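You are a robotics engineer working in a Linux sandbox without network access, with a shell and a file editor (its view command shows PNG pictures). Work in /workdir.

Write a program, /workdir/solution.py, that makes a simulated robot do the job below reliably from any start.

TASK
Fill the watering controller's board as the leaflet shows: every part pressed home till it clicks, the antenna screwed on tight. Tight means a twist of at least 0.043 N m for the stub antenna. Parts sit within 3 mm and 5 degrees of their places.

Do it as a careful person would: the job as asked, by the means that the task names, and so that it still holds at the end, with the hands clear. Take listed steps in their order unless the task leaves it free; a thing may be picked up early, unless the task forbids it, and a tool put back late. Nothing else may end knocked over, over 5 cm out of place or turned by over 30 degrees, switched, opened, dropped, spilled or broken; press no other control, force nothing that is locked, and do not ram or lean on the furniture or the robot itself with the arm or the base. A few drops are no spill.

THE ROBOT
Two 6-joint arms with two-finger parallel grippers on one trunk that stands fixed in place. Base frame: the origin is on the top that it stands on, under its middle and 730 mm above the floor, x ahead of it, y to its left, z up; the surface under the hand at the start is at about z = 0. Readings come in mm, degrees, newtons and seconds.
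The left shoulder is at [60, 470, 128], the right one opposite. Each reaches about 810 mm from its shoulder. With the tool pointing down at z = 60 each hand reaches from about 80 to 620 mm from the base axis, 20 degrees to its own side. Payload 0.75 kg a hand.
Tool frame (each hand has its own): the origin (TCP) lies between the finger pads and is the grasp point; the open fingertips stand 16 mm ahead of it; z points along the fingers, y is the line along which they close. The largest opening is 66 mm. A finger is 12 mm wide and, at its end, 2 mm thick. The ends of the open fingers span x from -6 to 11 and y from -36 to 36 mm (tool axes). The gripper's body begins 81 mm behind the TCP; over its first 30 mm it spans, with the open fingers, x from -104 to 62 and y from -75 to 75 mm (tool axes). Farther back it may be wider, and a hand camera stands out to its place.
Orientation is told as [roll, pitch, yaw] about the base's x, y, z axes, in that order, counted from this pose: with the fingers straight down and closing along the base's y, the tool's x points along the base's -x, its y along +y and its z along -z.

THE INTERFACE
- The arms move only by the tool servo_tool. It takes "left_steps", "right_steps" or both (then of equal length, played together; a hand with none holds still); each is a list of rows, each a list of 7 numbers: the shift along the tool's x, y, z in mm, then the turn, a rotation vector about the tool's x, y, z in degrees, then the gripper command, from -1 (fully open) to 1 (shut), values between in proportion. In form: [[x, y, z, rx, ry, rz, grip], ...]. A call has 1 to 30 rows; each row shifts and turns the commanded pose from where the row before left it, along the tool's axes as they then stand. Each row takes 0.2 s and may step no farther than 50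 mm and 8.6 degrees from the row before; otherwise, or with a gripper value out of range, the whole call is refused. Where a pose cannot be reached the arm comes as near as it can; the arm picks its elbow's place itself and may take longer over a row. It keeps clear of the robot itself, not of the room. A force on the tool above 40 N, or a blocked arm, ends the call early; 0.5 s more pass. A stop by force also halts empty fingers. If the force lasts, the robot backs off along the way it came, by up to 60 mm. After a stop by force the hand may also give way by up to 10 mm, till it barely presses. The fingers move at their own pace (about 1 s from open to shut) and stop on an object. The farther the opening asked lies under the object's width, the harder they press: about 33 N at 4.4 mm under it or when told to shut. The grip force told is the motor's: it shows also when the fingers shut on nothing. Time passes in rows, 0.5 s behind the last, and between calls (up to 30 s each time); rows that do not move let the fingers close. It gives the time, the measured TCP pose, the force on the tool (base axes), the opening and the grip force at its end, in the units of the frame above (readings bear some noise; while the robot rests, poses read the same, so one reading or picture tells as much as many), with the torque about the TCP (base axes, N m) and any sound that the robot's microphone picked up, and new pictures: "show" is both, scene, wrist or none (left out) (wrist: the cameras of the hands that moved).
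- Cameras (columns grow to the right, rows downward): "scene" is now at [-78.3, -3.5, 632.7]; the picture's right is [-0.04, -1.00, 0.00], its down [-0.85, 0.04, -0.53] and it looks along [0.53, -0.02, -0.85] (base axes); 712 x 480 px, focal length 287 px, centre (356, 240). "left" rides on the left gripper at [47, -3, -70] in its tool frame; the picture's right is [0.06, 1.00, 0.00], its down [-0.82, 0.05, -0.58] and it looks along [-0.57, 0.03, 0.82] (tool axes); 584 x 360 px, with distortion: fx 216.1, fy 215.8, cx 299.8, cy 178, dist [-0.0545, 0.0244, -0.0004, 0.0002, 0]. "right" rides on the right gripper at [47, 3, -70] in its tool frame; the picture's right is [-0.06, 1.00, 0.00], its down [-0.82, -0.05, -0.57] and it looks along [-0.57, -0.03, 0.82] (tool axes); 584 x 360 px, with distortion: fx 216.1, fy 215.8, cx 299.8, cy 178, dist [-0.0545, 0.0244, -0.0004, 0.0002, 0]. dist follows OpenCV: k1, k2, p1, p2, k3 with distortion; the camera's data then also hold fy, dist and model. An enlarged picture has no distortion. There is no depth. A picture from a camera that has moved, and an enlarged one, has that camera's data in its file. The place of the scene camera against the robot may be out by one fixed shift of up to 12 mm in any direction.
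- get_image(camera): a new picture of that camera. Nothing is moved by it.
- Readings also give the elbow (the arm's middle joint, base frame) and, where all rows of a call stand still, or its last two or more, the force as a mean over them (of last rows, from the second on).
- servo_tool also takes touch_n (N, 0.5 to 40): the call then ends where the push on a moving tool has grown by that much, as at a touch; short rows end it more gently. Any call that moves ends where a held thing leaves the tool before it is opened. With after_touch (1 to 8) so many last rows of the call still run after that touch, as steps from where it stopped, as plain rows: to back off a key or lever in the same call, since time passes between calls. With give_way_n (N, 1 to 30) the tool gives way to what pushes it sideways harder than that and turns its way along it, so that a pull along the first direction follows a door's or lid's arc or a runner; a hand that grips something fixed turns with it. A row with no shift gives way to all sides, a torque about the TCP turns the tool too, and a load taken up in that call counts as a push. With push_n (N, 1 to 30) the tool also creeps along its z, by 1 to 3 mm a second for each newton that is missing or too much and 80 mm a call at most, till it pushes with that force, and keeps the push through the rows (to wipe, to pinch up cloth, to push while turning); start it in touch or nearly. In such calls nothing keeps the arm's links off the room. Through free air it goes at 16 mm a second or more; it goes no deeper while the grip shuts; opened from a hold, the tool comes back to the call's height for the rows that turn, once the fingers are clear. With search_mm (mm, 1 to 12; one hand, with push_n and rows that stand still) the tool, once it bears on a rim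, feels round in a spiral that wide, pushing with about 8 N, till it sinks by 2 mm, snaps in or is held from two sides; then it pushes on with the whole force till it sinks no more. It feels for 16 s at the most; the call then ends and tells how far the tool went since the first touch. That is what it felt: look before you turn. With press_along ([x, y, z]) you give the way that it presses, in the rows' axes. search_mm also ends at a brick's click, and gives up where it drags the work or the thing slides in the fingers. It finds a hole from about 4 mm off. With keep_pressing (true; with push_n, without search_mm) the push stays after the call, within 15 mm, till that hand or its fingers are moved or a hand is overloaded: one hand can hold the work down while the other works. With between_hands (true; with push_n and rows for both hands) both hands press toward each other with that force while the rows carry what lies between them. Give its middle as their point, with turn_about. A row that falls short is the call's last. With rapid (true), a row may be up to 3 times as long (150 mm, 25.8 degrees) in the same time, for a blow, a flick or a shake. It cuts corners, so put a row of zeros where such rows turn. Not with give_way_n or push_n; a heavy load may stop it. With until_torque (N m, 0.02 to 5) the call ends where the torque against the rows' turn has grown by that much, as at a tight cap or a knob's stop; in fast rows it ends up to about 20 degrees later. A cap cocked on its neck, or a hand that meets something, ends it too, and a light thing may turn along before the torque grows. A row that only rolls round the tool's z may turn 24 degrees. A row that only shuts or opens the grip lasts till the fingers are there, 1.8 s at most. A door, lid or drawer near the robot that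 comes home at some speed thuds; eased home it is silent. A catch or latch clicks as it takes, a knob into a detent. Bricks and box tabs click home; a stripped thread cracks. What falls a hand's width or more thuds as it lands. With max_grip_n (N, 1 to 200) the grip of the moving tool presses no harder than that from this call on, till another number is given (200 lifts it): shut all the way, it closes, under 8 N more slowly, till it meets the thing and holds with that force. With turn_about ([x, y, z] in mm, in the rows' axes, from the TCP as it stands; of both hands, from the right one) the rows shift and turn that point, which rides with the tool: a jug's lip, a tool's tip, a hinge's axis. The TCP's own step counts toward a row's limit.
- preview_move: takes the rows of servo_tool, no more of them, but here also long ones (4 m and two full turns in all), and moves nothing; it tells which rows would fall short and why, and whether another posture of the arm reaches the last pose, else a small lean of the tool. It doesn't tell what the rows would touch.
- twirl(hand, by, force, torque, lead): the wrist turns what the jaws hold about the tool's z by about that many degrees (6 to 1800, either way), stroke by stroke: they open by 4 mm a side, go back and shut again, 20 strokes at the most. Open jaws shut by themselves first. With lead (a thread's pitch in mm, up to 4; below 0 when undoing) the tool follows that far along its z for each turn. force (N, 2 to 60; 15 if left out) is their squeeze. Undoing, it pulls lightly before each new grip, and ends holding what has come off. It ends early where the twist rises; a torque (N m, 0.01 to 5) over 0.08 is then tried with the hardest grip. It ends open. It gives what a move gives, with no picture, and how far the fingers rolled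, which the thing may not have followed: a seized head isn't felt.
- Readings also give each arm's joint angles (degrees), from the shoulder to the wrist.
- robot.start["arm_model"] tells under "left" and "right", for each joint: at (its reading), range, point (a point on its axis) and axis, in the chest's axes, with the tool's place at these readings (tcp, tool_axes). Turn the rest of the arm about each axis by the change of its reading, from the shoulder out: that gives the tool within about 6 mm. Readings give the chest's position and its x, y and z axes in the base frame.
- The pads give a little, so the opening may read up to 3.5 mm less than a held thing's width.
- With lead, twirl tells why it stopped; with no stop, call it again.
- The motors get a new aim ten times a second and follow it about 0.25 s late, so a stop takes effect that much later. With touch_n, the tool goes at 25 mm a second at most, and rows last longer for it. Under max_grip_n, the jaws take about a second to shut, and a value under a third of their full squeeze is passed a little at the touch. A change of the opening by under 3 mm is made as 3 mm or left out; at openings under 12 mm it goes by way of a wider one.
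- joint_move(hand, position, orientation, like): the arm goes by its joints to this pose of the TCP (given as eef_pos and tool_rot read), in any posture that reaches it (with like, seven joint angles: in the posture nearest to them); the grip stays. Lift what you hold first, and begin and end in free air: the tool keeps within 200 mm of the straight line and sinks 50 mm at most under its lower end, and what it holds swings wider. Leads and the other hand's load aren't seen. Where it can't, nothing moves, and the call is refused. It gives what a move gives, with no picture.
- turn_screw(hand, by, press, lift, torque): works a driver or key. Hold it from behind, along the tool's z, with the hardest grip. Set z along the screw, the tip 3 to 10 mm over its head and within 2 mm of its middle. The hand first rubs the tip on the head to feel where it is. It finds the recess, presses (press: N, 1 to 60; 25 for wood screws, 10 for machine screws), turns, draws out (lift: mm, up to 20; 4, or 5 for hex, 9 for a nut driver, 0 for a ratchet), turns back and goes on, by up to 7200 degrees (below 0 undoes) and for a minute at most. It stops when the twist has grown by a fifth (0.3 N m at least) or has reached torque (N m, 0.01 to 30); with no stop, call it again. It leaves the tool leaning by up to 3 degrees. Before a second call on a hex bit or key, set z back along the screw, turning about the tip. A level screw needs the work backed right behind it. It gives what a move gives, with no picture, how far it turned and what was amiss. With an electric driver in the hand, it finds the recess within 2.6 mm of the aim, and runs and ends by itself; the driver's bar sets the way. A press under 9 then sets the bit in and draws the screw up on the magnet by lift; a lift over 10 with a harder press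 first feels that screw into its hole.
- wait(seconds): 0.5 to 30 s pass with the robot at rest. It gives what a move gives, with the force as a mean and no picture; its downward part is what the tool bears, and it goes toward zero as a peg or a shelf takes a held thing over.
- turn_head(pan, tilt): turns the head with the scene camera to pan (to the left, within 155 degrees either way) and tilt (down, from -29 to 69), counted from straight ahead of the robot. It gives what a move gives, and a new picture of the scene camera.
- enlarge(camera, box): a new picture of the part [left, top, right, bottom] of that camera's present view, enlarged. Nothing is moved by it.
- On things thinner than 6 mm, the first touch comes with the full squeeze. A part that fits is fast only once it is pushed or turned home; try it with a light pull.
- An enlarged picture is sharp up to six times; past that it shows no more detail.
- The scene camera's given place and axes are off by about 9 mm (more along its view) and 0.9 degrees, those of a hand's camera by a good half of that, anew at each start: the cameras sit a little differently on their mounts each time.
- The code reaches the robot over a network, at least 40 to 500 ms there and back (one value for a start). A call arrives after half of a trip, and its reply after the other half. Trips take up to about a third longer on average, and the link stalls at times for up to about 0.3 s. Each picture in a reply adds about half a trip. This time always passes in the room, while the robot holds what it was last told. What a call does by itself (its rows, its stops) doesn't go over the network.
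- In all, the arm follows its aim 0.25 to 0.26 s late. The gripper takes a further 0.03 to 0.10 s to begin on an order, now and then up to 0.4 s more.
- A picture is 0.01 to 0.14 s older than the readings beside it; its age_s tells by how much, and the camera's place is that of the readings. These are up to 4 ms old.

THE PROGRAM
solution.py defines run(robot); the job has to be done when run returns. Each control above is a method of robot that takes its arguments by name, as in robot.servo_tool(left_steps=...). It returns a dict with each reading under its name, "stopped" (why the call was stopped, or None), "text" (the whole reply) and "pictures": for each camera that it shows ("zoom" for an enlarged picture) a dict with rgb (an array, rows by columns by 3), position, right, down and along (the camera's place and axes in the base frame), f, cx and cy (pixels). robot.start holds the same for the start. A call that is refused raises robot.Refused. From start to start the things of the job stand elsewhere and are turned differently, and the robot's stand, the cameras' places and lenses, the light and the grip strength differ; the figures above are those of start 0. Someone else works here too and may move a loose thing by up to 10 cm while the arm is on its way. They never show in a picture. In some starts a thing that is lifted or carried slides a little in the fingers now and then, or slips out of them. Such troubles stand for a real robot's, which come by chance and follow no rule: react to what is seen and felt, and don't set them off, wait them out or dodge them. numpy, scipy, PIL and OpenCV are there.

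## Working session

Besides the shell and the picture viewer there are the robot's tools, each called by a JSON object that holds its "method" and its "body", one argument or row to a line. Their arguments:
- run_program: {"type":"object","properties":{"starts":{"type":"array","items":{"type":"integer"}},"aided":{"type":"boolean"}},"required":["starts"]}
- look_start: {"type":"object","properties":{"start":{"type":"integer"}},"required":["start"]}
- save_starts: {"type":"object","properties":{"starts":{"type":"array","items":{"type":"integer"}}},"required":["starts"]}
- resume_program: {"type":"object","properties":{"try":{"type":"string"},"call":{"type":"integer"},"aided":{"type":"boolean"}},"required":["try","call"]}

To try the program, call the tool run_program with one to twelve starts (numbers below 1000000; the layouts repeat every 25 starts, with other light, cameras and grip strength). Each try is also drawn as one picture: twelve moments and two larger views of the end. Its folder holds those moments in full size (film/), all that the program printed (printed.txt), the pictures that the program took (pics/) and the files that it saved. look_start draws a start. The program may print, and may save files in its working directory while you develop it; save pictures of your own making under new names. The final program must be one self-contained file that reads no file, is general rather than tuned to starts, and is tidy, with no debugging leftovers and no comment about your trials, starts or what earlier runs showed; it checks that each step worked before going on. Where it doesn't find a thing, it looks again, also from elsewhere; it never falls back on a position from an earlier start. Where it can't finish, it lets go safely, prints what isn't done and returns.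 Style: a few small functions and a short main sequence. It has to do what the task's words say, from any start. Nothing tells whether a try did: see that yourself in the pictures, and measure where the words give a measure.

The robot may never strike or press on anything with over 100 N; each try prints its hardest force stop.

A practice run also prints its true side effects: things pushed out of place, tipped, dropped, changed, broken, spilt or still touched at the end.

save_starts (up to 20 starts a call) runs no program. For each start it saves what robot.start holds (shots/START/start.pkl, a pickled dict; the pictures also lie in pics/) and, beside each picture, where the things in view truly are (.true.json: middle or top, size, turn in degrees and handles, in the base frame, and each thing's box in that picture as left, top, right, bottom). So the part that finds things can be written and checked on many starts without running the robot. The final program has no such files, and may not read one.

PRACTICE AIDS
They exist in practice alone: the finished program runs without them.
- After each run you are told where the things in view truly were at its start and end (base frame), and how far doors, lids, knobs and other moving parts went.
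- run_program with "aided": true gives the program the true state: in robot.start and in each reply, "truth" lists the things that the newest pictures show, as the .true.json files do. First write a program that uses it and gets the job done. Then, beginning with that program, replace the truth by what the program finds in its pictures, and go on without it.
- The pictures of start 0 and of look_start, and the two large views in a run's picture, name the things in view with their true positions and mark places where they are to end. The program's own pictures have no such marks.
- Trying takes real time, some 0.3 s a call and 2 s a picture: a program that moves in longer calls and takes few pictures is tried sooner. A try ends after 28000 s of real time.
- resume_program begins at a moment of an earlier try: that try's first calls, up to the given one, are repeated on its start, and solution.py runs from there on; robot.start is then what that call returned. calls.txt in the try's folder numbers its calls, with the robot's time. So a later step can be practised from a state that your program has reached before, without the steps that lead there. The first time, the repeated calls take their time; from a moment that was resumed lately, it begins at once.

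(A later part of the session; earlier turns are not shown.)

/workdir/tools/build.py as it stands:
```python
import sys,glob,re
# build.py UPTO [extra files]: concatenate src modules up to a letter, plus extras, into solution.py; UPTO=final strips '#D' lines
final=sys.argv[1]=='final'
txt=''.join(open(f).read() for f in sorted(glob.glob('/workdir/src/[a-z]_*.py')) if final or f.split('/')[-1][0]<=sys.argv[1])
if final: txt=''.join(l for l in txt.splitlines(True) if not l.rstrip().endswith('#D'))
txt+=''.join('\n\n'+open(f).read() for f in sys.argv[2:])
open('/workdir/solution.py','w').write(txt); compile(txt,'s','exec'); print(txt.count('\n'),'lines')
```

```bash
cd /workdir; ls; wc -l src/*
```

```text
exp
pics
runs
shots
solution.py
src
start0
tmp
tools
truth_all.txt
  166 src/a_geom.py
  144 src/b_shapes.py
  279 src/c_vision.py
   94 src/d_kine.py
  203 src/e_robot.py
  105 src/f_calibrate.py
  149 src/g_search.py
  183 src/h_plan.py
  142 src/i_bench.py
  221 src/j_work.py
  202 src/k_seat.py
 1888 total
```

```bash
cd /workdir; export OMP_NUM_THREADS=1; python tools/build.py z exp/debug.py exp/goon.py; python -c "import solution"; wc -l solution.py; cat exp/debug.py exp/goon.py
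```

```text
1944 lines
1944 solution.py
import pickle, time, traceback
np.set_printoptions(precision=1, suppress=True, linewidth=250)
STATE=dict(rig=None,n=0,calls=0,t0=time.time())
def tilt_of(T): return float(np.degrees(np.arccos(np.clip(T[2,2],-1,1))))
def txt(r): return ' | '.join(l for l in r['text'].split('\n') if not l.startswith(('left_','right_','left joints','right joints','left elbow','right elbow','chest','head','time','stops so','truth')))[:500]
def _fmt(a):
    if isinstance(a,(float,np.floating)): return f'{a:.2f}'
    if isinstance(a,(list,tuple)) and len(a) and not isinstance(a[0],str): return str(np.array(a,float))
    return str(a)
def note(*a,pic=None):
    rig=STATE['rig']; tag=''
    if pic is not None:
        STATE['n']+=1; tag=f" #{STATE['n']}"; v=pic[0]; im=np.ascontiguousarray(v.picture['rgb'].copy())
        pickle.dump(dict(pic=dict(v.picture,rgb=cv2.imencode('.png',im)[1]),grey=v.grey,pose=pic[2],tag=a[0],name=STATE.get('name'),cams={h:(x.camera,x.mount,x.reading('finger_gap')) for h,x in STATE.get('arms',{}).items() if not x.parked}),open(f"v{STATE['n']:03d}.pkl",'wb'))
        e=find_edges(v,pic[1],pic[2],list(pic[3]) if len(pic)>3 else [],3,5)
        if e is not None:
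            for p,t in zip(e.pixels,match_edges(v,e,pic[2],.8)[1]): cv2.circle(im,(int(p[0]*16),int(p[1]*16)),12,(0,255,255) if t>.5 else (255,0,0),-1,cv2.LINE_AA,4)
        cv2.putText(im,tag,(3,18),0,.6,(255,255,0),2); cv2.imwrite(f"v{STATE['n']:03d}.jpg",im[...,::-1])
    if a[0]=='=====': STATE['name']=a[1]
    with open('log.txt','a') as f: f.write(f"{STATE['calls']} {rig.readings['time'] if rig else 0:.0f}s "+' '.join(map(_fmt,a))+tag+'\n')
    if a[0]=='TROUBLE' or a[0]=='=====' and not STATE.get('dumped'):
        b=STATE['bench']; STATE['dumped']=1
        pickle.dump(dict(board=b.board,mat=b.mat,holder=b.holder and b.holder.pose,loose=[(p.name,p.pose) for p in b.loose],seated=[(p.name,p.pose) for p in b.seated],arms=[(x.base,x.zero,x.local,x.mount) for x in b.arms]),open(f"bench_{STATE['calls']}.pkl",'wb'))
    if a[0]=='TROUBLE': STATE.setdefault('troubles',[]).append(f"{STATE['calls']}:{STATE.get('name','')[:5]}:{str(a[1])[:60]}")
_call=Rig.call
def _spy(self,name,**k):
    STATE['rig']=self; r=_call(self,name,**k); STATE['calls']+=1
    t=txt(r) if name in('servo_tool','joint_move') else ''
    if r['stopped'] or 'heard' in t or 'short' in t: note('  reply',name,t)
    return r
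Rig.call=_spy
_binit=Bench.__init__
def _bi(self,rig): _binit(self,rig); STATE['arms']={a.hand:a for a in self.arms}; STATE['bench']=self
Bench.__init__=_bi
_follow=Arm.follow
def _fl(self,path,**o):
    q0,a0=self.q,self.aim; _follow(self,path,**o)
    if self.aim is not None: STATE.setdefault('servo',[]).append((STATE['calls'],self.side,q0,a0,np.array(path),self.aim,self.trail.copy(),self.q,self.part is not None))
Arm.follow=_fl
_run=run
def run(robot):
    try: _run(robot)
    except Exception: note('CRASH',traceback.format_exc()); print(traceback.format_exc()[-600:])
    pickle.dump(STATE.get('servo'),open('servo.pkl','wb'))
    print('seated',len(STATE['bench'].seated),'real',round(time.time()-STATE['t0']),STATE.get('troubles',[])[:8])
_fill=fill
def fill(bench,name,place):
    try: _fill(bench,name,place)
    except Trouble as t:
        note('GAVE UP',name,t); STATE['gave']=STATE.get('gave',0)+1; print('gave up',name)
        if STATE['gave']>2: raise
        free_hands(bench)
```

{"method": "run_program", "body": {
  "starts": [57,83,60,87,88,65]
}}

```text
start 57: the program ran to its end; ended at 2231 s after 1056 calls; force stops 0; side effects: none; picture: runs/023_start57/film.png
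truly, at the start (base frame, mm): carrier board middle [278.0, -15.0, 26.0], turned -90.0 degrees; valve relay middle [284.0, 166.0, 23.0], turned -175.0 degrees; terminal block middle [351.0, 160.0, 17.0], turned -121.0 degrees; valve relay middle [306.0, 264.0, 23.0], turned 76.0 degrees; terminal block middle [413.0, -239.0, 17.0], turned 13.0 degrees; valve relay middle [263.0, 374.0, 23.0], turned -68.0 degrees; terminal block middle [414.0, -137.0, 17.0], turned -114.0 degrees; valve relay middle [452.0, 14.0, 23.0], turned 55.0 degrees; terminal block middle [438.0, 166.0, 17.0], turned -153.0 degrees; power module middle [266.0, -225.0, 23.0], turned -125.0 degrees; wireless board middle [128.0, -112.0, 9.0], turned 6.0 degrees; main controller middle [204.0, 178.0, 20.0], turned 73.0 degrees; timer board middle [130.0, 257.0, 9.0], turned -150.0 degrees; soil sensor board middle [133.0, 359.0, 10.0], turned 21.0 degrees; display module middle [113.0, -310.0, 8.0], turned 178.0 degrees; alarm buzzer middle [303.0, -333.0, 21.0], turned -38.0 degrees
truly, at the end (base frame, mm): carrier board middle [280.0, -16.0, 26.0], turned -89.0 degrees; valve relay middle [306.0, 9.0, 36.0], turned -89.0 degrees; terminal block middle [351.0, 53.0, 34.0], turned 91.0 degrees; valve relay middle [305.0, 53.0, 36.0], turned -89.0 degrees; terminal block middle [352.0, -35.0, 34.0], turned 91.0 degrees; valve relay middle [305.0, 97.0, 36.0], turned -90.0 degrees; terminal block middle [352.0, 9.0, 34.0], turned 91.0 degrees; valve relay middle [306.0, -35.0, 36.0], turned -89.0 degrees; terminal block middle [351.0, 97.0, 34.0], turned 90.0 degrees; power module middle [307.0, -79.0, 35.0], turned -89.0 degrees; wireless board middle [305.0, -123.0, 33.0], turned -89.0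 degrees; main controller middle [233.0, 92.0, 33.0], turned -89.0 degrees; timer board middle [229.0, 44.0, 33.0], turned -89.0 degrees; soil sensor board middle [230.0, 1.0, 33.0], turned -89.0 degrees; display module middle [230.0, -52.0, 32.0], turned -90.0 degrees; alarm buzzer middle [254.0, -120.0, 34.0], turned -89.0 degrees
gave up fuse
seated 18 real 3879 ['191:fuse:no steady view of the fuse', '235:fuse:no steady view of the fuse', '444:fuse:the fuse is not where it was seen', '529:fuse:no fuse is to be seen', '554:fuse:the fuse is not where it was seen', '642:fuse:no fuse is to be seen', '669:fuse:there is no way to take the fuse', '680:fuse:the fuse is not where it was seen']

start 83: the program ran to its end; ended at 1200 s after 666 calls; force stops 0; side effects: none; picture: runs/023_start83/film.png
truly, at the start (base frame, mm): carrier board middle [279.0, -15.0, 26.0], turned -90.0 degrees; valve relay middle [393.0, 167.0, 23.0], turned 104.0 degrees; terminal block middle [408.0, -81.0, 17.0], turned 173.0 degrees; valve relay middle [155.0, 222.0, 18.0], turned 105.0 degrees; terminal block middle [466.0, -178.0, 17.0], turned 4.0 degrees; valve relay middle [295.0, 215.0, 23.0], turned -52.0 degrees; terminal block middle [401.0, 111.0, 17.0], turned 64.0 degrees; valve relay middle [456.0, 200.0, 23.0], turned 156.0 degrees; terminal block middle [436.0, -136.0, 17.0], turned -45.0 degrees; power module middle [284.0, -210.0, 23.0], turned -88.0 degrees; wireless board middle [301.0, -305.0, 20.0], turned 117.0 degrees; main controller middle [127.0, 96.0, 10.0], turned -70.0 degrees; timer board middle [299.0, 351.0, 20.0], turned 81.0 degrees; soil sensor board middle [122.0, 270.0, 10.0], turned 95.0 degrees; display module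 middle [135.0, 37.0, 9.0], turned 32.0 degrees; alarm buzzer middle [107.0, -178.0, 10.0], turned -16.0 degrees
truly, at the end (base frame, mm): carrier board middle [277.0, -16.0, 26.0], turned -90.0 degrees; valve relay middle [304.0, 8.0, 36.0], turned -90.0 degrees; terminal block middle [350.0, 52.0, 34.0], turned 90.0 degrees; valve relay middle [303.0, -36.0, 36.0], turned -90.0 degrees; terminal block middle [349.0, -36.0, 34.0], turned 89.0 degrees; valve relay middle [304.0, 96.0, 36.0], turned -90.0 degrees; terminal block middle [350.0, 96.0, 34.0], turned 90.0 degrees; valve relay middle [304.0, 52.0, 36.0], turned -90.0 degrees; terminal block middle [350.0, 8.0, 34.0], turned 89.0 degrees; power module middle [303.0, -80.0, 35.0], turned -90.0 degrees; wireless board middle [301.0, -124.0, 33.0], turned -90.0 degrees; main controller middle [232.0, 93.0, 33.0], turned -90.0 degrees; timer board middle [228.0, 45.0, 33.0], turned -90.0 degrees; soil sensor board middle [228.0, 2.0, 33.0], turned -90.0 degrees; display module middle [227.0, -51.0, 32.0], turned -90.0 degrees; alarm buzzer middle [250.0, -119.0, 34.0], turned -90.0 degrees
seated 19 real 1930 ['249:fuse:the fuse does not go into its socket']

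start 60: the program ran to its end; ended at 1619 s after 903 calls; force stops 3, the hardest at 40 N; side effects: none; picture: runs/023_start60/film.png
truly, at the start (base frame, mm): carrier board middle [328.0, 35.0, 26.0], turned -90.0 degrees; valve relay middle [343.0, 223.0, 23.0], turned -36.0 degrees; terminal block middle [465.0, 61.0, 17.0], turned 35.0 degrees; valve relay middle [268.0, 375.0, 23.0], turned 3.0 degrees; terminal block middle [453.0, -119.0, 17.0], turned 82.0 degrees; valve relay middle [181.0, 386.0, 12.0], turned 140.0 degrees; terminal block middle [454.0, 183.0, 17.0], turned -140.0 degrees; valve relay middle [473.0, 251.0, 23.0], turned 22.0 degrees; terminal block middle [490.0, -109.0, 17.0], turned -130.0 degrees; power module middle [484.0, -182.0, 23.0], turned -103.0 degrees; wireless board middle [192.0, -111.0, 9.0], turned -3.0 degrees; main controller middle [195.0, 187.0, 10.0], turned 0.0 degrees; timer board middle [356.0, 431.0, 15.0], turned 165.0 degrees; soil sensor board middle [178.0, 335.0, 10.0], turned -103.0 degrees; display module middle [169.0, -25.0, 8.0], turned 4.0 degrees; alarm buzzer middle [375.0, -195.0, 21.0], turned 69.0 degrees
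truly, at the end (base frame, mm): carrier board middle [320.0, 30.0, 26.0], turned -93.0 degrees; valve relay middle [344.0, 9.0, 36.0], turned -93.0 degrees; terminal block middle [395.0, 94.0, 34.0], turned 87.0 degrees; valve relay middle [349.0, 97.0, 36.0], turned -93.0 degrees; terminal block middle [431.0, 3.0, 22.0], turned 84.0 degrees; valve relay middle [352.0, 141.0, 36.0], turned -93.0 degrees; terminal block middle [398.0, 138.0, 34.0], turned 87.0 degrees; valve relay middle [347.0, 53.0, 36.0], turned -93.0 degrees; terminal block middle [393.0, 50.0, 34.0], turned 86.0 degrees; power module middle [342.0, -35.0, 35.0], turned -93.0 degrees; wireless board middle [338.0, -79.0, 33.0], turned -93.0 degrees; main controller middle [280.0, 141.0, 33.0], turned -93.0 degrees; timer board middle [273.0, 93.0, 33.0], turned -93.0 degrees; soil sensor board middle [271.0, 50.0, 33.0], turned -93.0 degrees; display module middle [268.0, -3.0, 32.0], turned -93.0 degrees; alarm buzzer middle [287.0, -72.0, 34.0], turned -93.0 degrees
gave up terminal block
seated 18 real 2736 ['237:termi:no steady view of the terminal block', '293:termi:the terminal block does not go into its socket', '361:termi:the terminal block did not click', '364:termi:stopped in row 2 (right hand): the force on the tool passed ', '367:termi:stopped in row 3 (right hand): the force on the tool passed ', '369:termi:stopped in row 5 (right hand): the held thing left the tool;', '405:termi:the fingers did not close well on the terminal block', '418:termi:the fingers did not close well on the terminal block']

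start 87: the program ran to its end; ended at 608 s after 382 calls; force stops 0; side effects: watering terminal0 is still touched; picture: runs/023_start87/film.png
truly, at the start (base frame, mm): carrier board middle [318.0, -16.0, 26.0], turned -91.0 degrees; valve relay middle [346.0, 175.0, 23.0], turned -96.0 degrees; terminal block middle [395.0, -209.0, 17.0], turned 119.0 degrees; valve relay middle [321.0, 265.0, 23.0], turned 178.0 degrees; terminal block middle [510.0, -97.0, 17.0], turned 77.0 degrees; valve relay middle [306.0, 330.0, 23.0], turned 14.0 degrees; terminal block middle [476.0, -226.0, 17.0], turned -159.0 degrees; valve relay middle [420.0, 206.0, 23.0], turned -165.0 degrees; terminal block middle [477.0, 195.0, 17.0], turned -122.0 degrees; power module middle [489.0, -162.0, 23.0], turned -172.0 degrees; wireless board middle [156.0, -178.0, 9.0], turned -64.0 degrees; main controller middle [261.0, 179.0, 20.0], turned -90.0 degrees; timer board middle [186.0, 274.0, 10.0], turned -2.0 degrees; soil sensor board middle [240.0, 355.0, 21.0], turned -114.0 degrees; display module middle [240.0, -265.0, 19.0], turned -99.0 degrees; alarm buzzer middle [213.0, -348.0, 21.0], turned 108.0 degrees
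truly, at the end (base frame, mm): carrier board middle [318.0, -16.0, 26.0], turned -91.0 degrees; valve relay middle [346.0, 175.0, 23.0], turned -96.0 degrees; terminal block middle [250.0, -517.0, 312.0], turned -90.0 degrees; valve relay middle [321.0, 265.0, 23.0], turned 178.0 degrees; terminal block middle [391.0, 51.0, 34.0], turned 90.0 degrees; valve relay middle [306.0, 330.0, 23.0], turned 14.0 degrees; terminal block middle [476.0, -226.0, 17.0], turned -159.0 degrees; valve relay middle [420.0, 206.0, 23.0], turned -165.0 degrees; terminal block middle [392.0, 95.0, 34.0], turned 90.0 degrees; power module middle [489.0, -162.0, 23.0], turned -172.0 degrees; wireless board middle [156.0, -178.0, 9.0], turned -64.0 degrees; main controller middle [261.0, 179.0, 20.0], turned -90.0 degrees; timer board middle [186.0, 274.0, 10.0], turned -2.0 degrees; soil sensor board middle [240.0, 355.0, 21.0], turned -114.0 degrees; display module middle [240.0, -265.0, 19.0], turned -99.0 degrees; alarm buzzer middle [213.0, -348.0, 21.0], turned 108.0 degrees
gave up terminal block
Stopped, as something lies where the terminal block was to go. Not fitted: terminal block, terminal block, fuse, relay, relay, relay, relay, wireless board, power module, soil board, clock board, main controller, alarm, display, knob, knob, antenna.
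seated 2 real 1132 ['210:termi:the terminal block does not go into its socket', '229:termi:something lies where the terminal block was to go', '248:termi:something lies where the terminal block was to go', '267:termi:something lies where the terminal block was to go', '286:termi:something lies where the terminal block was to go', '305:termi:something lies where the terminal block was to go', '324:termi:something lies where the terminal block was to go', '343:termi:something lies where the terminal block was to go']

start 88: the program ran to its end; ended at 1048 s after 563 calls; force stops 0; side effects: none; picture: runs/023_start88/film.png
truly, at the start (base frame, mm): carrier board middle [329.0, -65.0, 26.0], turned -90.0 degrees; valve relay middle [490.0, 128.0, 23.0], turned -51.0 degrees; terminal block middle [391.0, -239.0, 17.0], turned 107.0 degrees; valve relay middle [169.0, 156.0, 12.0], turned 35.0 degrees; terminal block middle [453.0, -46.0, 17.0], turned 175.0 degrees; valve relay middle [175.0, 300.0, 12.0], turned -36.0 degrees; terminal block middle [430.0, -256.0, 17.0], turned 11.0 degrees; valve relay middle [495.0, -144.0, 23.0], turned 58.0 degrees; terminal block middle [451.0, -199.0, 17.0], turned 84.0 degrees; power module middle [508.0, -254.0, 23.0], turned 21.0 degrees; wireless board middle [169.0, -134.0, 9.0], turned -32.0 degrees; main controller middle [159.0, 64.0, 9.0], turned -179.0 degrees; timer board middle [301.0, 241.0, 20.0], turned -58.0 degrees; soil sensor board middle [304.0, 310.0, 21.0], turned 134.0 degrees; display module middle [176.0, -268.0, 8.0], turned -109.0 degrees; alarm buzzer middle [291.0, -340.0, 21.0], turned 128.0 degrees
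truly, at the end (base frame, mm): carrier board middle [328.0, -65.0, 26.0], turned -90.0 degrees; valve relay middle [354.0, 2.0, 36.0], turned -90.0 degrees; terminal block middle [400.0, -42.0, 34.0], turned 90.0 degrees; valve relay middle [353.0, -86.0, 36.0], turned -90.0 degrees; terminal block middle [400.0, 46.0, 34.0], turned 90.0 degrees; valve relay middle [354.0, 46.0, 36.0], turned -90.0 degrees; terminal block middle [399.0, -86.0, 34.0], turned 90.0 degrees; valve relay middle [354.0, -42.0, 36.0], turned -91.0 degrees; terminal block middle [400.0, 2.0, 34.0], turned 89.0 degrees; power module middle [353.0, -130.0, 35.0], turned -90.0 degrees; wireless board middle [351.0, -174.0, 33.0], turned -91.0 degrees; main controller middle [282.0, 43.0, 33.0], turned -90.0 degrees; timer board middle [278.0, -5.0, 33.0], turned -91.0 degrees; soil sensor board middle [278.0, -48.0, 33.0], turned -90.0 degrees; display module middle [277.0, -101.0, 32.0], turned -90.0 degrees; alarm buzzer middle [300.0, -169.0, 34.0], turned -90.0 degrees
seated 19 real 1743 ['261:relay:the arm fell short']

start 65: the program ran to its end; ended at 1317 s after 645 calls; force stops 0; side effects: none; picture: runs/023_start65/film.png
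truly, at the start (base frame, mm): carrier board middle [328.0, 35.0, 26.0], turned -90.0 degrees; valve relay middle [513.0, 114.0, 23.0], turned -8.0 degrees; terminal block middle [371.0, 231.0, 17.0], turned 61.0 degrees; valve relay middle [215.0, 426.0, 18.0], turned 0.0 degrees; terminal block middle [454.0, -96.0, 17.0], turned 35.0 degrees; valve relay middle [333.0, 337.0, 23.0], turned 62.0 degrees; terminal block middle [475.0, 100.0, 17.0], turned 94.0 degrees; valve relay middle [495.0, 253.0, 23.0], turned 51.0 degrees; terminal block middle [393.0, -178.0, 17.0], turned -174.0 degrees; power module middle [334.0, -160.0, 23.0], turned -88.0 degrees; wireless board middle [299.0, -266.0, 20.0], turned -121.0 degrees; main controller middle [177.0, 136.0, 10.0], turned 130.0 degrees; timer board middle [269.0, 256.0, 20.0], turned 68.0 degrees; soil sensor board middle [354.0, 287.0, 21.0], turned -88.0 degrees; display module middle [259.0, -170.0, 19.0], turned -85.0 degrees; alarm buzzer middle [184.0, -179.0, 10.0], turned -169.0 degrees
truly, at the end (base frame, mm): carrier board middle [328.0, 36.0, 26.0], turned -90.0 degrees; valve relay middle [354.0, 16.0, 36.0], turned -90.0 degrees; terminal block middle [400.0, 148.0, 34.0], turned 90.0 degrees; valve relay middle [354.0, 148.0, 36.0], turned -90.0 degrees; terminal block middle [400.0, 60.0, 34.0], turned 90.0 degrees; valve relay middle [354.0, 104.0, 36.0], turned -90.0 degrees; terminal block middle [400.0, 104.0, 34.0], turned 90.0 degrees; valve relay middle [354.0, 60.0, 36.0], turned -90.0 degrees; terminal block middle [400.0, 16.0, 34.0], turned 90.0 degrees; power module middle [354.0, -28.0, 35.0], turned -90.0 degrees; wireless board middle [352.0, -72.0, 33.0], turned -91.0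 degrees; main controller middle [282.0, 144.0, 33.0], turned -90.0 degrees; timer board middle [278.0, 96.0, 33.0], turned -90.0 degrees; soil sensor board middle [278.0, 53.0, 33.0], turned -90.0 degrees; display module middle [278.0, 0.0, 32.0], turned -90.0 degrees; alarm buzzer middle [301.0, -68.0, 34.0], turned -90.0 degrees
seated 19 real 2067 ['460:main :the main controller is not where it was seen']
```

```bash
cd /workdir; cat src/d_kine.py src/e_robot.py
```

```text
# ---------------------------------------------------------------- the arms' kinematics

SIDES = {'left': -1, 'right': 1}
DOWN = np.diag([-1.0, 1, -1])
UPPER_ARM, CRANK, FOREARM, HAND = 305.94, 11.31, 300.0, 199.8
LIMITS = np.array([[-175, -104, 2, -175, -105, -175], [175, 70, 178, 175, 126, 175]])


def shoulder(side):
    return np.array([60, -470 * side, 128.0])


def links(q, side):
    """The elbow, the wrist and the tool's pose at these joint angles."""
    swing = rot([0, 0, side * q[0]])
    elbow = shoulder(side) + swing @ rot([0, q[1] + CRANK, 0])[:, 2] * UPPER_ARM
    forearm = swing @ rot([0, q[1] + q[2], 0])
    wrist = elbow + FOREARM * forearm[:, 2]
    R = forearm @ rot([0, 0, side * q[3]]) @ rot([0, q[4], 0]) @ rot([0, 0, side * q[5]])
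    return elbow, wrist, pose(wrist + HAND * R[:, 2], R)


def forward(q, side):
    return links(q, side)[2]


def inverse(T, side):
    """Joint angles for tool poses, elbow up and wrist bent down; NaN where out of reach."""
    R = T[..., :3, :3]
    x, y, z = np.moveaxis(T[..., :3, 3] - HAND * R[..., 2] - shoulder(side), -1, 0)
    swing, span, slope = np.arctan2(y, x), np.sqrt(x * x + y * y + z * z), np.arctan2(np.hypot(x, y), z)
    with np.errstate(invalid='ignore'):
        upper = slope - np.arccos((UPPER_ARM ** 2 + span ** 2 - FOREARM ** 2) / (2 * UPPER_ARM * span))
        fore = slope + np.arccos((FOREARM ** 2 + span ** 2 - UPPER_ARM ** 2) / (2 * FOREARM * span))
    cs, ss, cf, sf = np.cos(swing), np.sin(swing), np.cos(fore), np.sin(fore)
    axes = np.stack([cs * cf, ss * cf, -sf, -ss, cs, 0 * cs, cs * sf, ss * sf, cf], -1)
    M = axes.reshape(R.shape) @ R
    crank = np.radians(CRANK)
    return np.degrees(np.stack([
        side * swing, upper - crank, fore - upper + crank, side * np.arctan2(M[..., 1, 2], M[..., 0, 2]),
        np.arccos(np.clip(M[..., 2, 2], -1, 1)), side * np.arctan2(M[..., 2, 1], -M[..., 2, 0])], -1))


def slack(q, side):
    """How far gravity bends each joint, and how far friction lets it trail its aim."""
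    elbow, wrist, T = links(q, side)
    hand, origin = wrist + 90 * T[:3, 2], shoulder(side)
    hinge, roll = rot([0, 0, side * q[0]])[:, 1], unit(wrist - elbow)

    def lever(point, pivot, axis):
        return np.cross(point - pivot, -UP) @ axis / 1000

    upper = 0.9 * lever(elbow, origin, hinge) + 0.5 * lever(wrist, origin, hinge) + lever(hand, origin, hinge)
    fore = 0.5 * lever(wrist, elbow, hinge) + lever(hand, elbow, hinge)
    sag = [0, 1.26 * upper, fore, 4.5 * side * lever(hand, wrist, roll),
           2.8 * lever(hand, wrist, unit(np.cross(roll, T[:3, 2]))), 0]
    return np.array(sag), np.array([0.135, 0.2 + 0.7 * abs(upper), 0.3, 0.12, 0.17, 0.11])


def yielding(q, side, point, force):
    """How far the joints' aims must lead for the tool to press with `force` at a point of its own."""
    here = apply(forward(q, side), point)
    levers = np.array([apply(forward(q + 0.01 * axis, side), point) - here for axis in np.eye(6)])
    return levers @ force / np.radians(0.01) / 1000 * [0.6, 0.2, 0.24, 1.8, 1.1, 4]


# ---------------------------------------------------------------- the gripper's shape

TIP = np.array([3.55, 0, 15.9])  # middle of the fingers' end edges


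def finger(gap, way, *sections):
    return Solid([(x, way * (gap / 2 + y), z) for z, xs, ys in sections for x in xs for y in ys], 'dark')


def fingers(gap):
    end, back = (15.9, (-1.44, 8.55), (-0.08, 1.5)), (-42, (-23, 20), (5.9, 28))
    return [finger(gap, way, end, back) for way in (-1, 1)]


def finger_roots(gap):
    return [finger(gap, way, (-28, (-18, 18), (4, 22)), (-40, (-30, 30), (4, 28)), (-78, (-30, 30), (4, 30)))
            for way in (-1, 1)]


HAND_BODY = [box(0, 0, 42, 152, -101, -76, 'dark'), box(51, 0, 26, 32, -95, -66, 'dark'),
             Solid([(x, y, z) for x, z in ((-30, -100), (-106, -98), (-116, -112), (-75, -140), (-30, -135))
                    for y in (-26, 26)], 'dark'),
             box(0, 0, 84, 84, -235, -85, 'dark', 25)]
FINGER_POINTS = edge_points(fingers(0.2), 5)
BODY_POINTS = edge_points(HAND_BODY[:3] + finger_roots(30), 18)
BODY_POINTS = np.vstack([BODY_POINTS, edge_points(HAND_BODY[3:], 40)])


# ---------------------------------------------------------------- the robot

class Trouble(Exception):
    """A step did not go as planned."""


class Failure(Exception):
    """The job cannot be finished."""


class Rig:
    """The link to the robot, with its newest readings."""

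    def __init__(self, robot):
        self.robot, self.readings, self.sounds = robot, dict(robot.start), []
        self.lenses = dict(robot.start['pictures'])
        self.greys = {camera: bench_grey(picture['rgb']) for camera, picture in self.lenses.items()}

    def call(self, name, **arguments):
        try:
            reply = getattr(self.robot, name)(**arguments)
        except self.robot.Refused as refusal:
            raise Trouble(f'{name} was refused: {refusal}')
        self.readings.update(reply)
        for heard in re.findall('heard:.*', reply['text']):
            self.sounds += re.findall('snap|click|pop|crack', heard)
        return reply

    @property
    def latched(self):
        """Whether the last sound since the list was cleared was that of a part going home."""
        return self.sounds[-1:] in (['snap'], ['click'])

    def zoom(self, camera, point, focal):
        """An enlarged view around a point in the camera's frame, with about that focal length."""
        lens = self.lenses[camera]
        size = np.array(lens['rgb'].shape[1::-1])
        half = size / 2 * min(lens['f'] / focal, 1)
        middle = np.clip([lens['cx'], lens['cy']] + lens['f'] * point[:2] / point[2], half, size - half)
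        reply = self.call('enlarge', camera=camera, box=[*map(float, np.r_[middle - half, middle + half])])
        return View(reply['pictures']['zoom'], self.greys[camera])


class Arm:
    """One arm. Poses are true ones in the world; joint angles are as the motors read them."""
    LOW, HIGH = np.array([-30, -60, 25, -120, 15, -171]), np.array([150, 67, 153, 120, 121, 171])

    def __init__(self, rig, hand):
        self.rig, self.hand, self.side = rig, hand, SIDES[hand]
        self.base, self.zero = np.eye(4), np.zeros(6)
        self.local = np.eye(4)  # correction from what the hand's camera saw where it now is
        self.mount = self.told_mount = inv(self.read_pose) @ camera_pose(rig.lenses[hand])
        self.aim, self.grip = self.q, -1.0  # what the joints and the fingers were last told
        self.trail, self.surplus = np.zeros(6), np.zeros(6)  # the side on which friction holds, and the lag beyond it
        self.in_step = self.parked = False
        self.part = self.held = None  # the part in the hand, and its pose there

    def reading(self, name):
        return self.rig.readings[f'{self.hand}_{name}']

    @property
    def read_pose(self):
        turn = Rotation.from_euler('xyz', self.reading('tool_rot'), degrees=True).as_matrix()
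        return pose(self.reading('eef_pos'), turn @ DOWN)

    @property
    def q(self):
        q, coarse = inverse(self.read_pose, self.side), np.delete(self.reading('joint angles'), 2)
        return q if (abs(q - coarse) < 2).all() else coarse

    @property
    def tool(self):
        return self.tool_at(self.q)

    @property
    def camera(self):
        return self.tool @ self.mount

    def tool_at(self, q):
        return self.local @ self.base @ forward(q + self.zero, self.side)

    def joints(self, T):
        return inverse(inv(self.local @ self.base) @ T, self.side) - self.zero

    def strain(self, T):
        """How near poses come to the joints' limits or to a stretched arm; infinite beyond."""
        q = self.joints(T)
        room = np.nan_to_num(np.minimum(q - self.LOW, self.HIGH - q), nan=-1).min(-1)
        return np.where(room > 0, 3 * np.exp(-abs(room) / 9), np.inf)

    def look(self, point, focal):
        return self.rig.zoom(self.hand, apply(inv(self.camera), point), focal)

    def own_fingers(self):
        """The fingers in the camera's frame."""
        gap = self.reading('finger_gap')
        return moved(fingers(gap + 1) + finger_roots(gap), inv(self.mount))

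    def aim_for(self, q):
        """What the joints must be told so as to stand at these angles, for all their sag and friction."""
        sag, band = slack(q, self.side)
        return q - sag + band * self.trail + self.surplus

    def command(self, name, **arguments):
        """Call a move. After a stop, or a row that fell short, the aim is no longer known well."""
        reply, self.parked = self.rig.call(name, **arguments), False
        if reply['stopped'] or 'out of reach' in reply['text']:
            self.aim, self.in_step = self.q, False
            raise Trouble(reply['stopped'] or 'the arm fell short')

    def jump(self, q):
        """Go by the joints, through free air."""
        self.trail, self.surplus = np.sign(q - self.q), np.zeros(6)
        aim = self.aim_for(q)
        T = forward(aim, self.side)
        angles = Rotation.from_matrix(T[:3, :3] @ DOWN).as_euler('xyz', degrees=True)
        self.command('joint_move', hand=self.hand, position=T[:3, 3].tolist(), orientation=angles.tolist(),
                     like=np.insert(aim, 2, 0).tolist())
        self.aim, self.in_step = aim, True

    def servo(self, steps, **options):
        """Play steps of the tool (shift and turn) with the present grip."""
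        rows = [[*map(float, step), self.grip] for step in steps]
        for first in range(0, len(rows), 30):
            self.command('servo_tool', **{f'{self.hand}_steps': rows[first:first + 30]}, **options)

    def lead(self, aims, **options):
        """Tell the joints each of these aims in turn."""
        poses = [forward(aim, self.side) for aim in (self.aim, *aims)]
        self.servo([step for a, b in zip(poses, poses[1:]) for step in steps_between(a, b)] + [np.zeros(6)], **options)
        self.aim = aims[-1]

    def follow(self, path, **options):
        """Lead the joints along a path. Part of the lag that they show now will last for a short way."""
        q, aims = self.q, []
        self.surplus = 0.7 * (self.aim - self.aim_for(q) + self.surplus)
        for target in path:
            self.trail = np.clip(self.trail + (target - q) / 0.03, -1, 1)
            self.surplus = self.surplus * np.exp(-(np.abs(target - q).max() / 3) ** 2)
            aims.append(self.aim_for(target))
            q = target
        self.lead(aims, **options)
        self.in_step &= abs(self.q - q).max() < 4

    def push(self, *forces):
        """Have the foot of the held part press with each of these forces in turn."""
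        self.lead([self.aim_for(self.q) + yielding(self.q, self.side, self.held[:3, 3], force) for force in forces])

    def relax(self):
        """Take the load off whatever the hand touches."""
        self.trail, self.surplus = np.zeros(6), np.zeros(6)
        self.lead([self.aim_for(self.q)])

    def glide(self, T, pace=20):
        """Go the straight way to a pose, `pace` mm in each row."""
        start = self.tool
        count = int(max(apart(start, T) / (pace, 6))) + 1
        path = self.joints(np.array([nudged(start, offset(T, start) * k / count) for k in range(1, count + 1)]))
        if not ((path > self.LOW - 6) & (path < self.HIGH + 3)).all():
            raise Trouble('the way leads out of reach')
        self.follow(path)

    def raised(self, q, terrain):
        """The posture lifted from the shoulder till the hand and its load are well over everything."""
        points, floor = np.vstack([BODY_POINTS, finger_points(self.reading('finger_gap'))]), 80
        if self.part:
            points, floor = np.vstack([points, apply(self.held, self.part.kind.corners)]), 58
        for _ in range(4):
            T = self.tool_at(q)
            rise = max(15 - terrain.clearance(apply(T, points), 24), floor - apply(T, points)[:, 2].min(), 0)
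            q = q - np.eye(6)[1] * np.degrees(min(rise, 60) / norm(T[:2, 3] - shoulder(self.side)[:2]))
        return q

    def travel(self, end, terrain):
        """Go up, across, and down to another posture."""
        def leg(a, b, pace):
            count = int(max(*apart(self.tool_at(a), self.tool_at(b)) / (pace, 7.5), abs(b - a).max() / 7.5)) + 1
            return list(np.linspace(a, b, count + 1)[1:])

        high = self.raised(self.q, terrain), self.raised(end, terrain)
        if not self.in_step:
            self.follow(leg(self.q, high[0], 25))
            self.jump(self.raised(high[0] - np.eye(6)[1] * 4, terrain))
        across = [self.raised(q, terrain) for q in leg(*high, 38)]
        self.follow(leg(self.q, high[0], 25) + across + leg(high[1], end, 20))

    def miss(self, T):
        """How far the fingertips are from where this pose has them."""
        return apply(self.tool, TIP) - apply(T, TIP)

    def set_gap(self, gap):
        self.grip = float(np.clip(1 - gap / 33, -1, 1))
        self.servo([np.zeros(6)])


def steps_between(A, B):
    """Equal steps from one pose to another, each short enough for one row."""
    length, angle = apart(A, B)
    count = int(max(length / 48, angle / 8.4)) + 1
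    poses = [nudged(A, offset(B, A) * k / count) for k in range(count + 1)]
    return [offset(inv(a) @ b, np.eye(4)) for a, b in zip(poses, poses[1:])]
```

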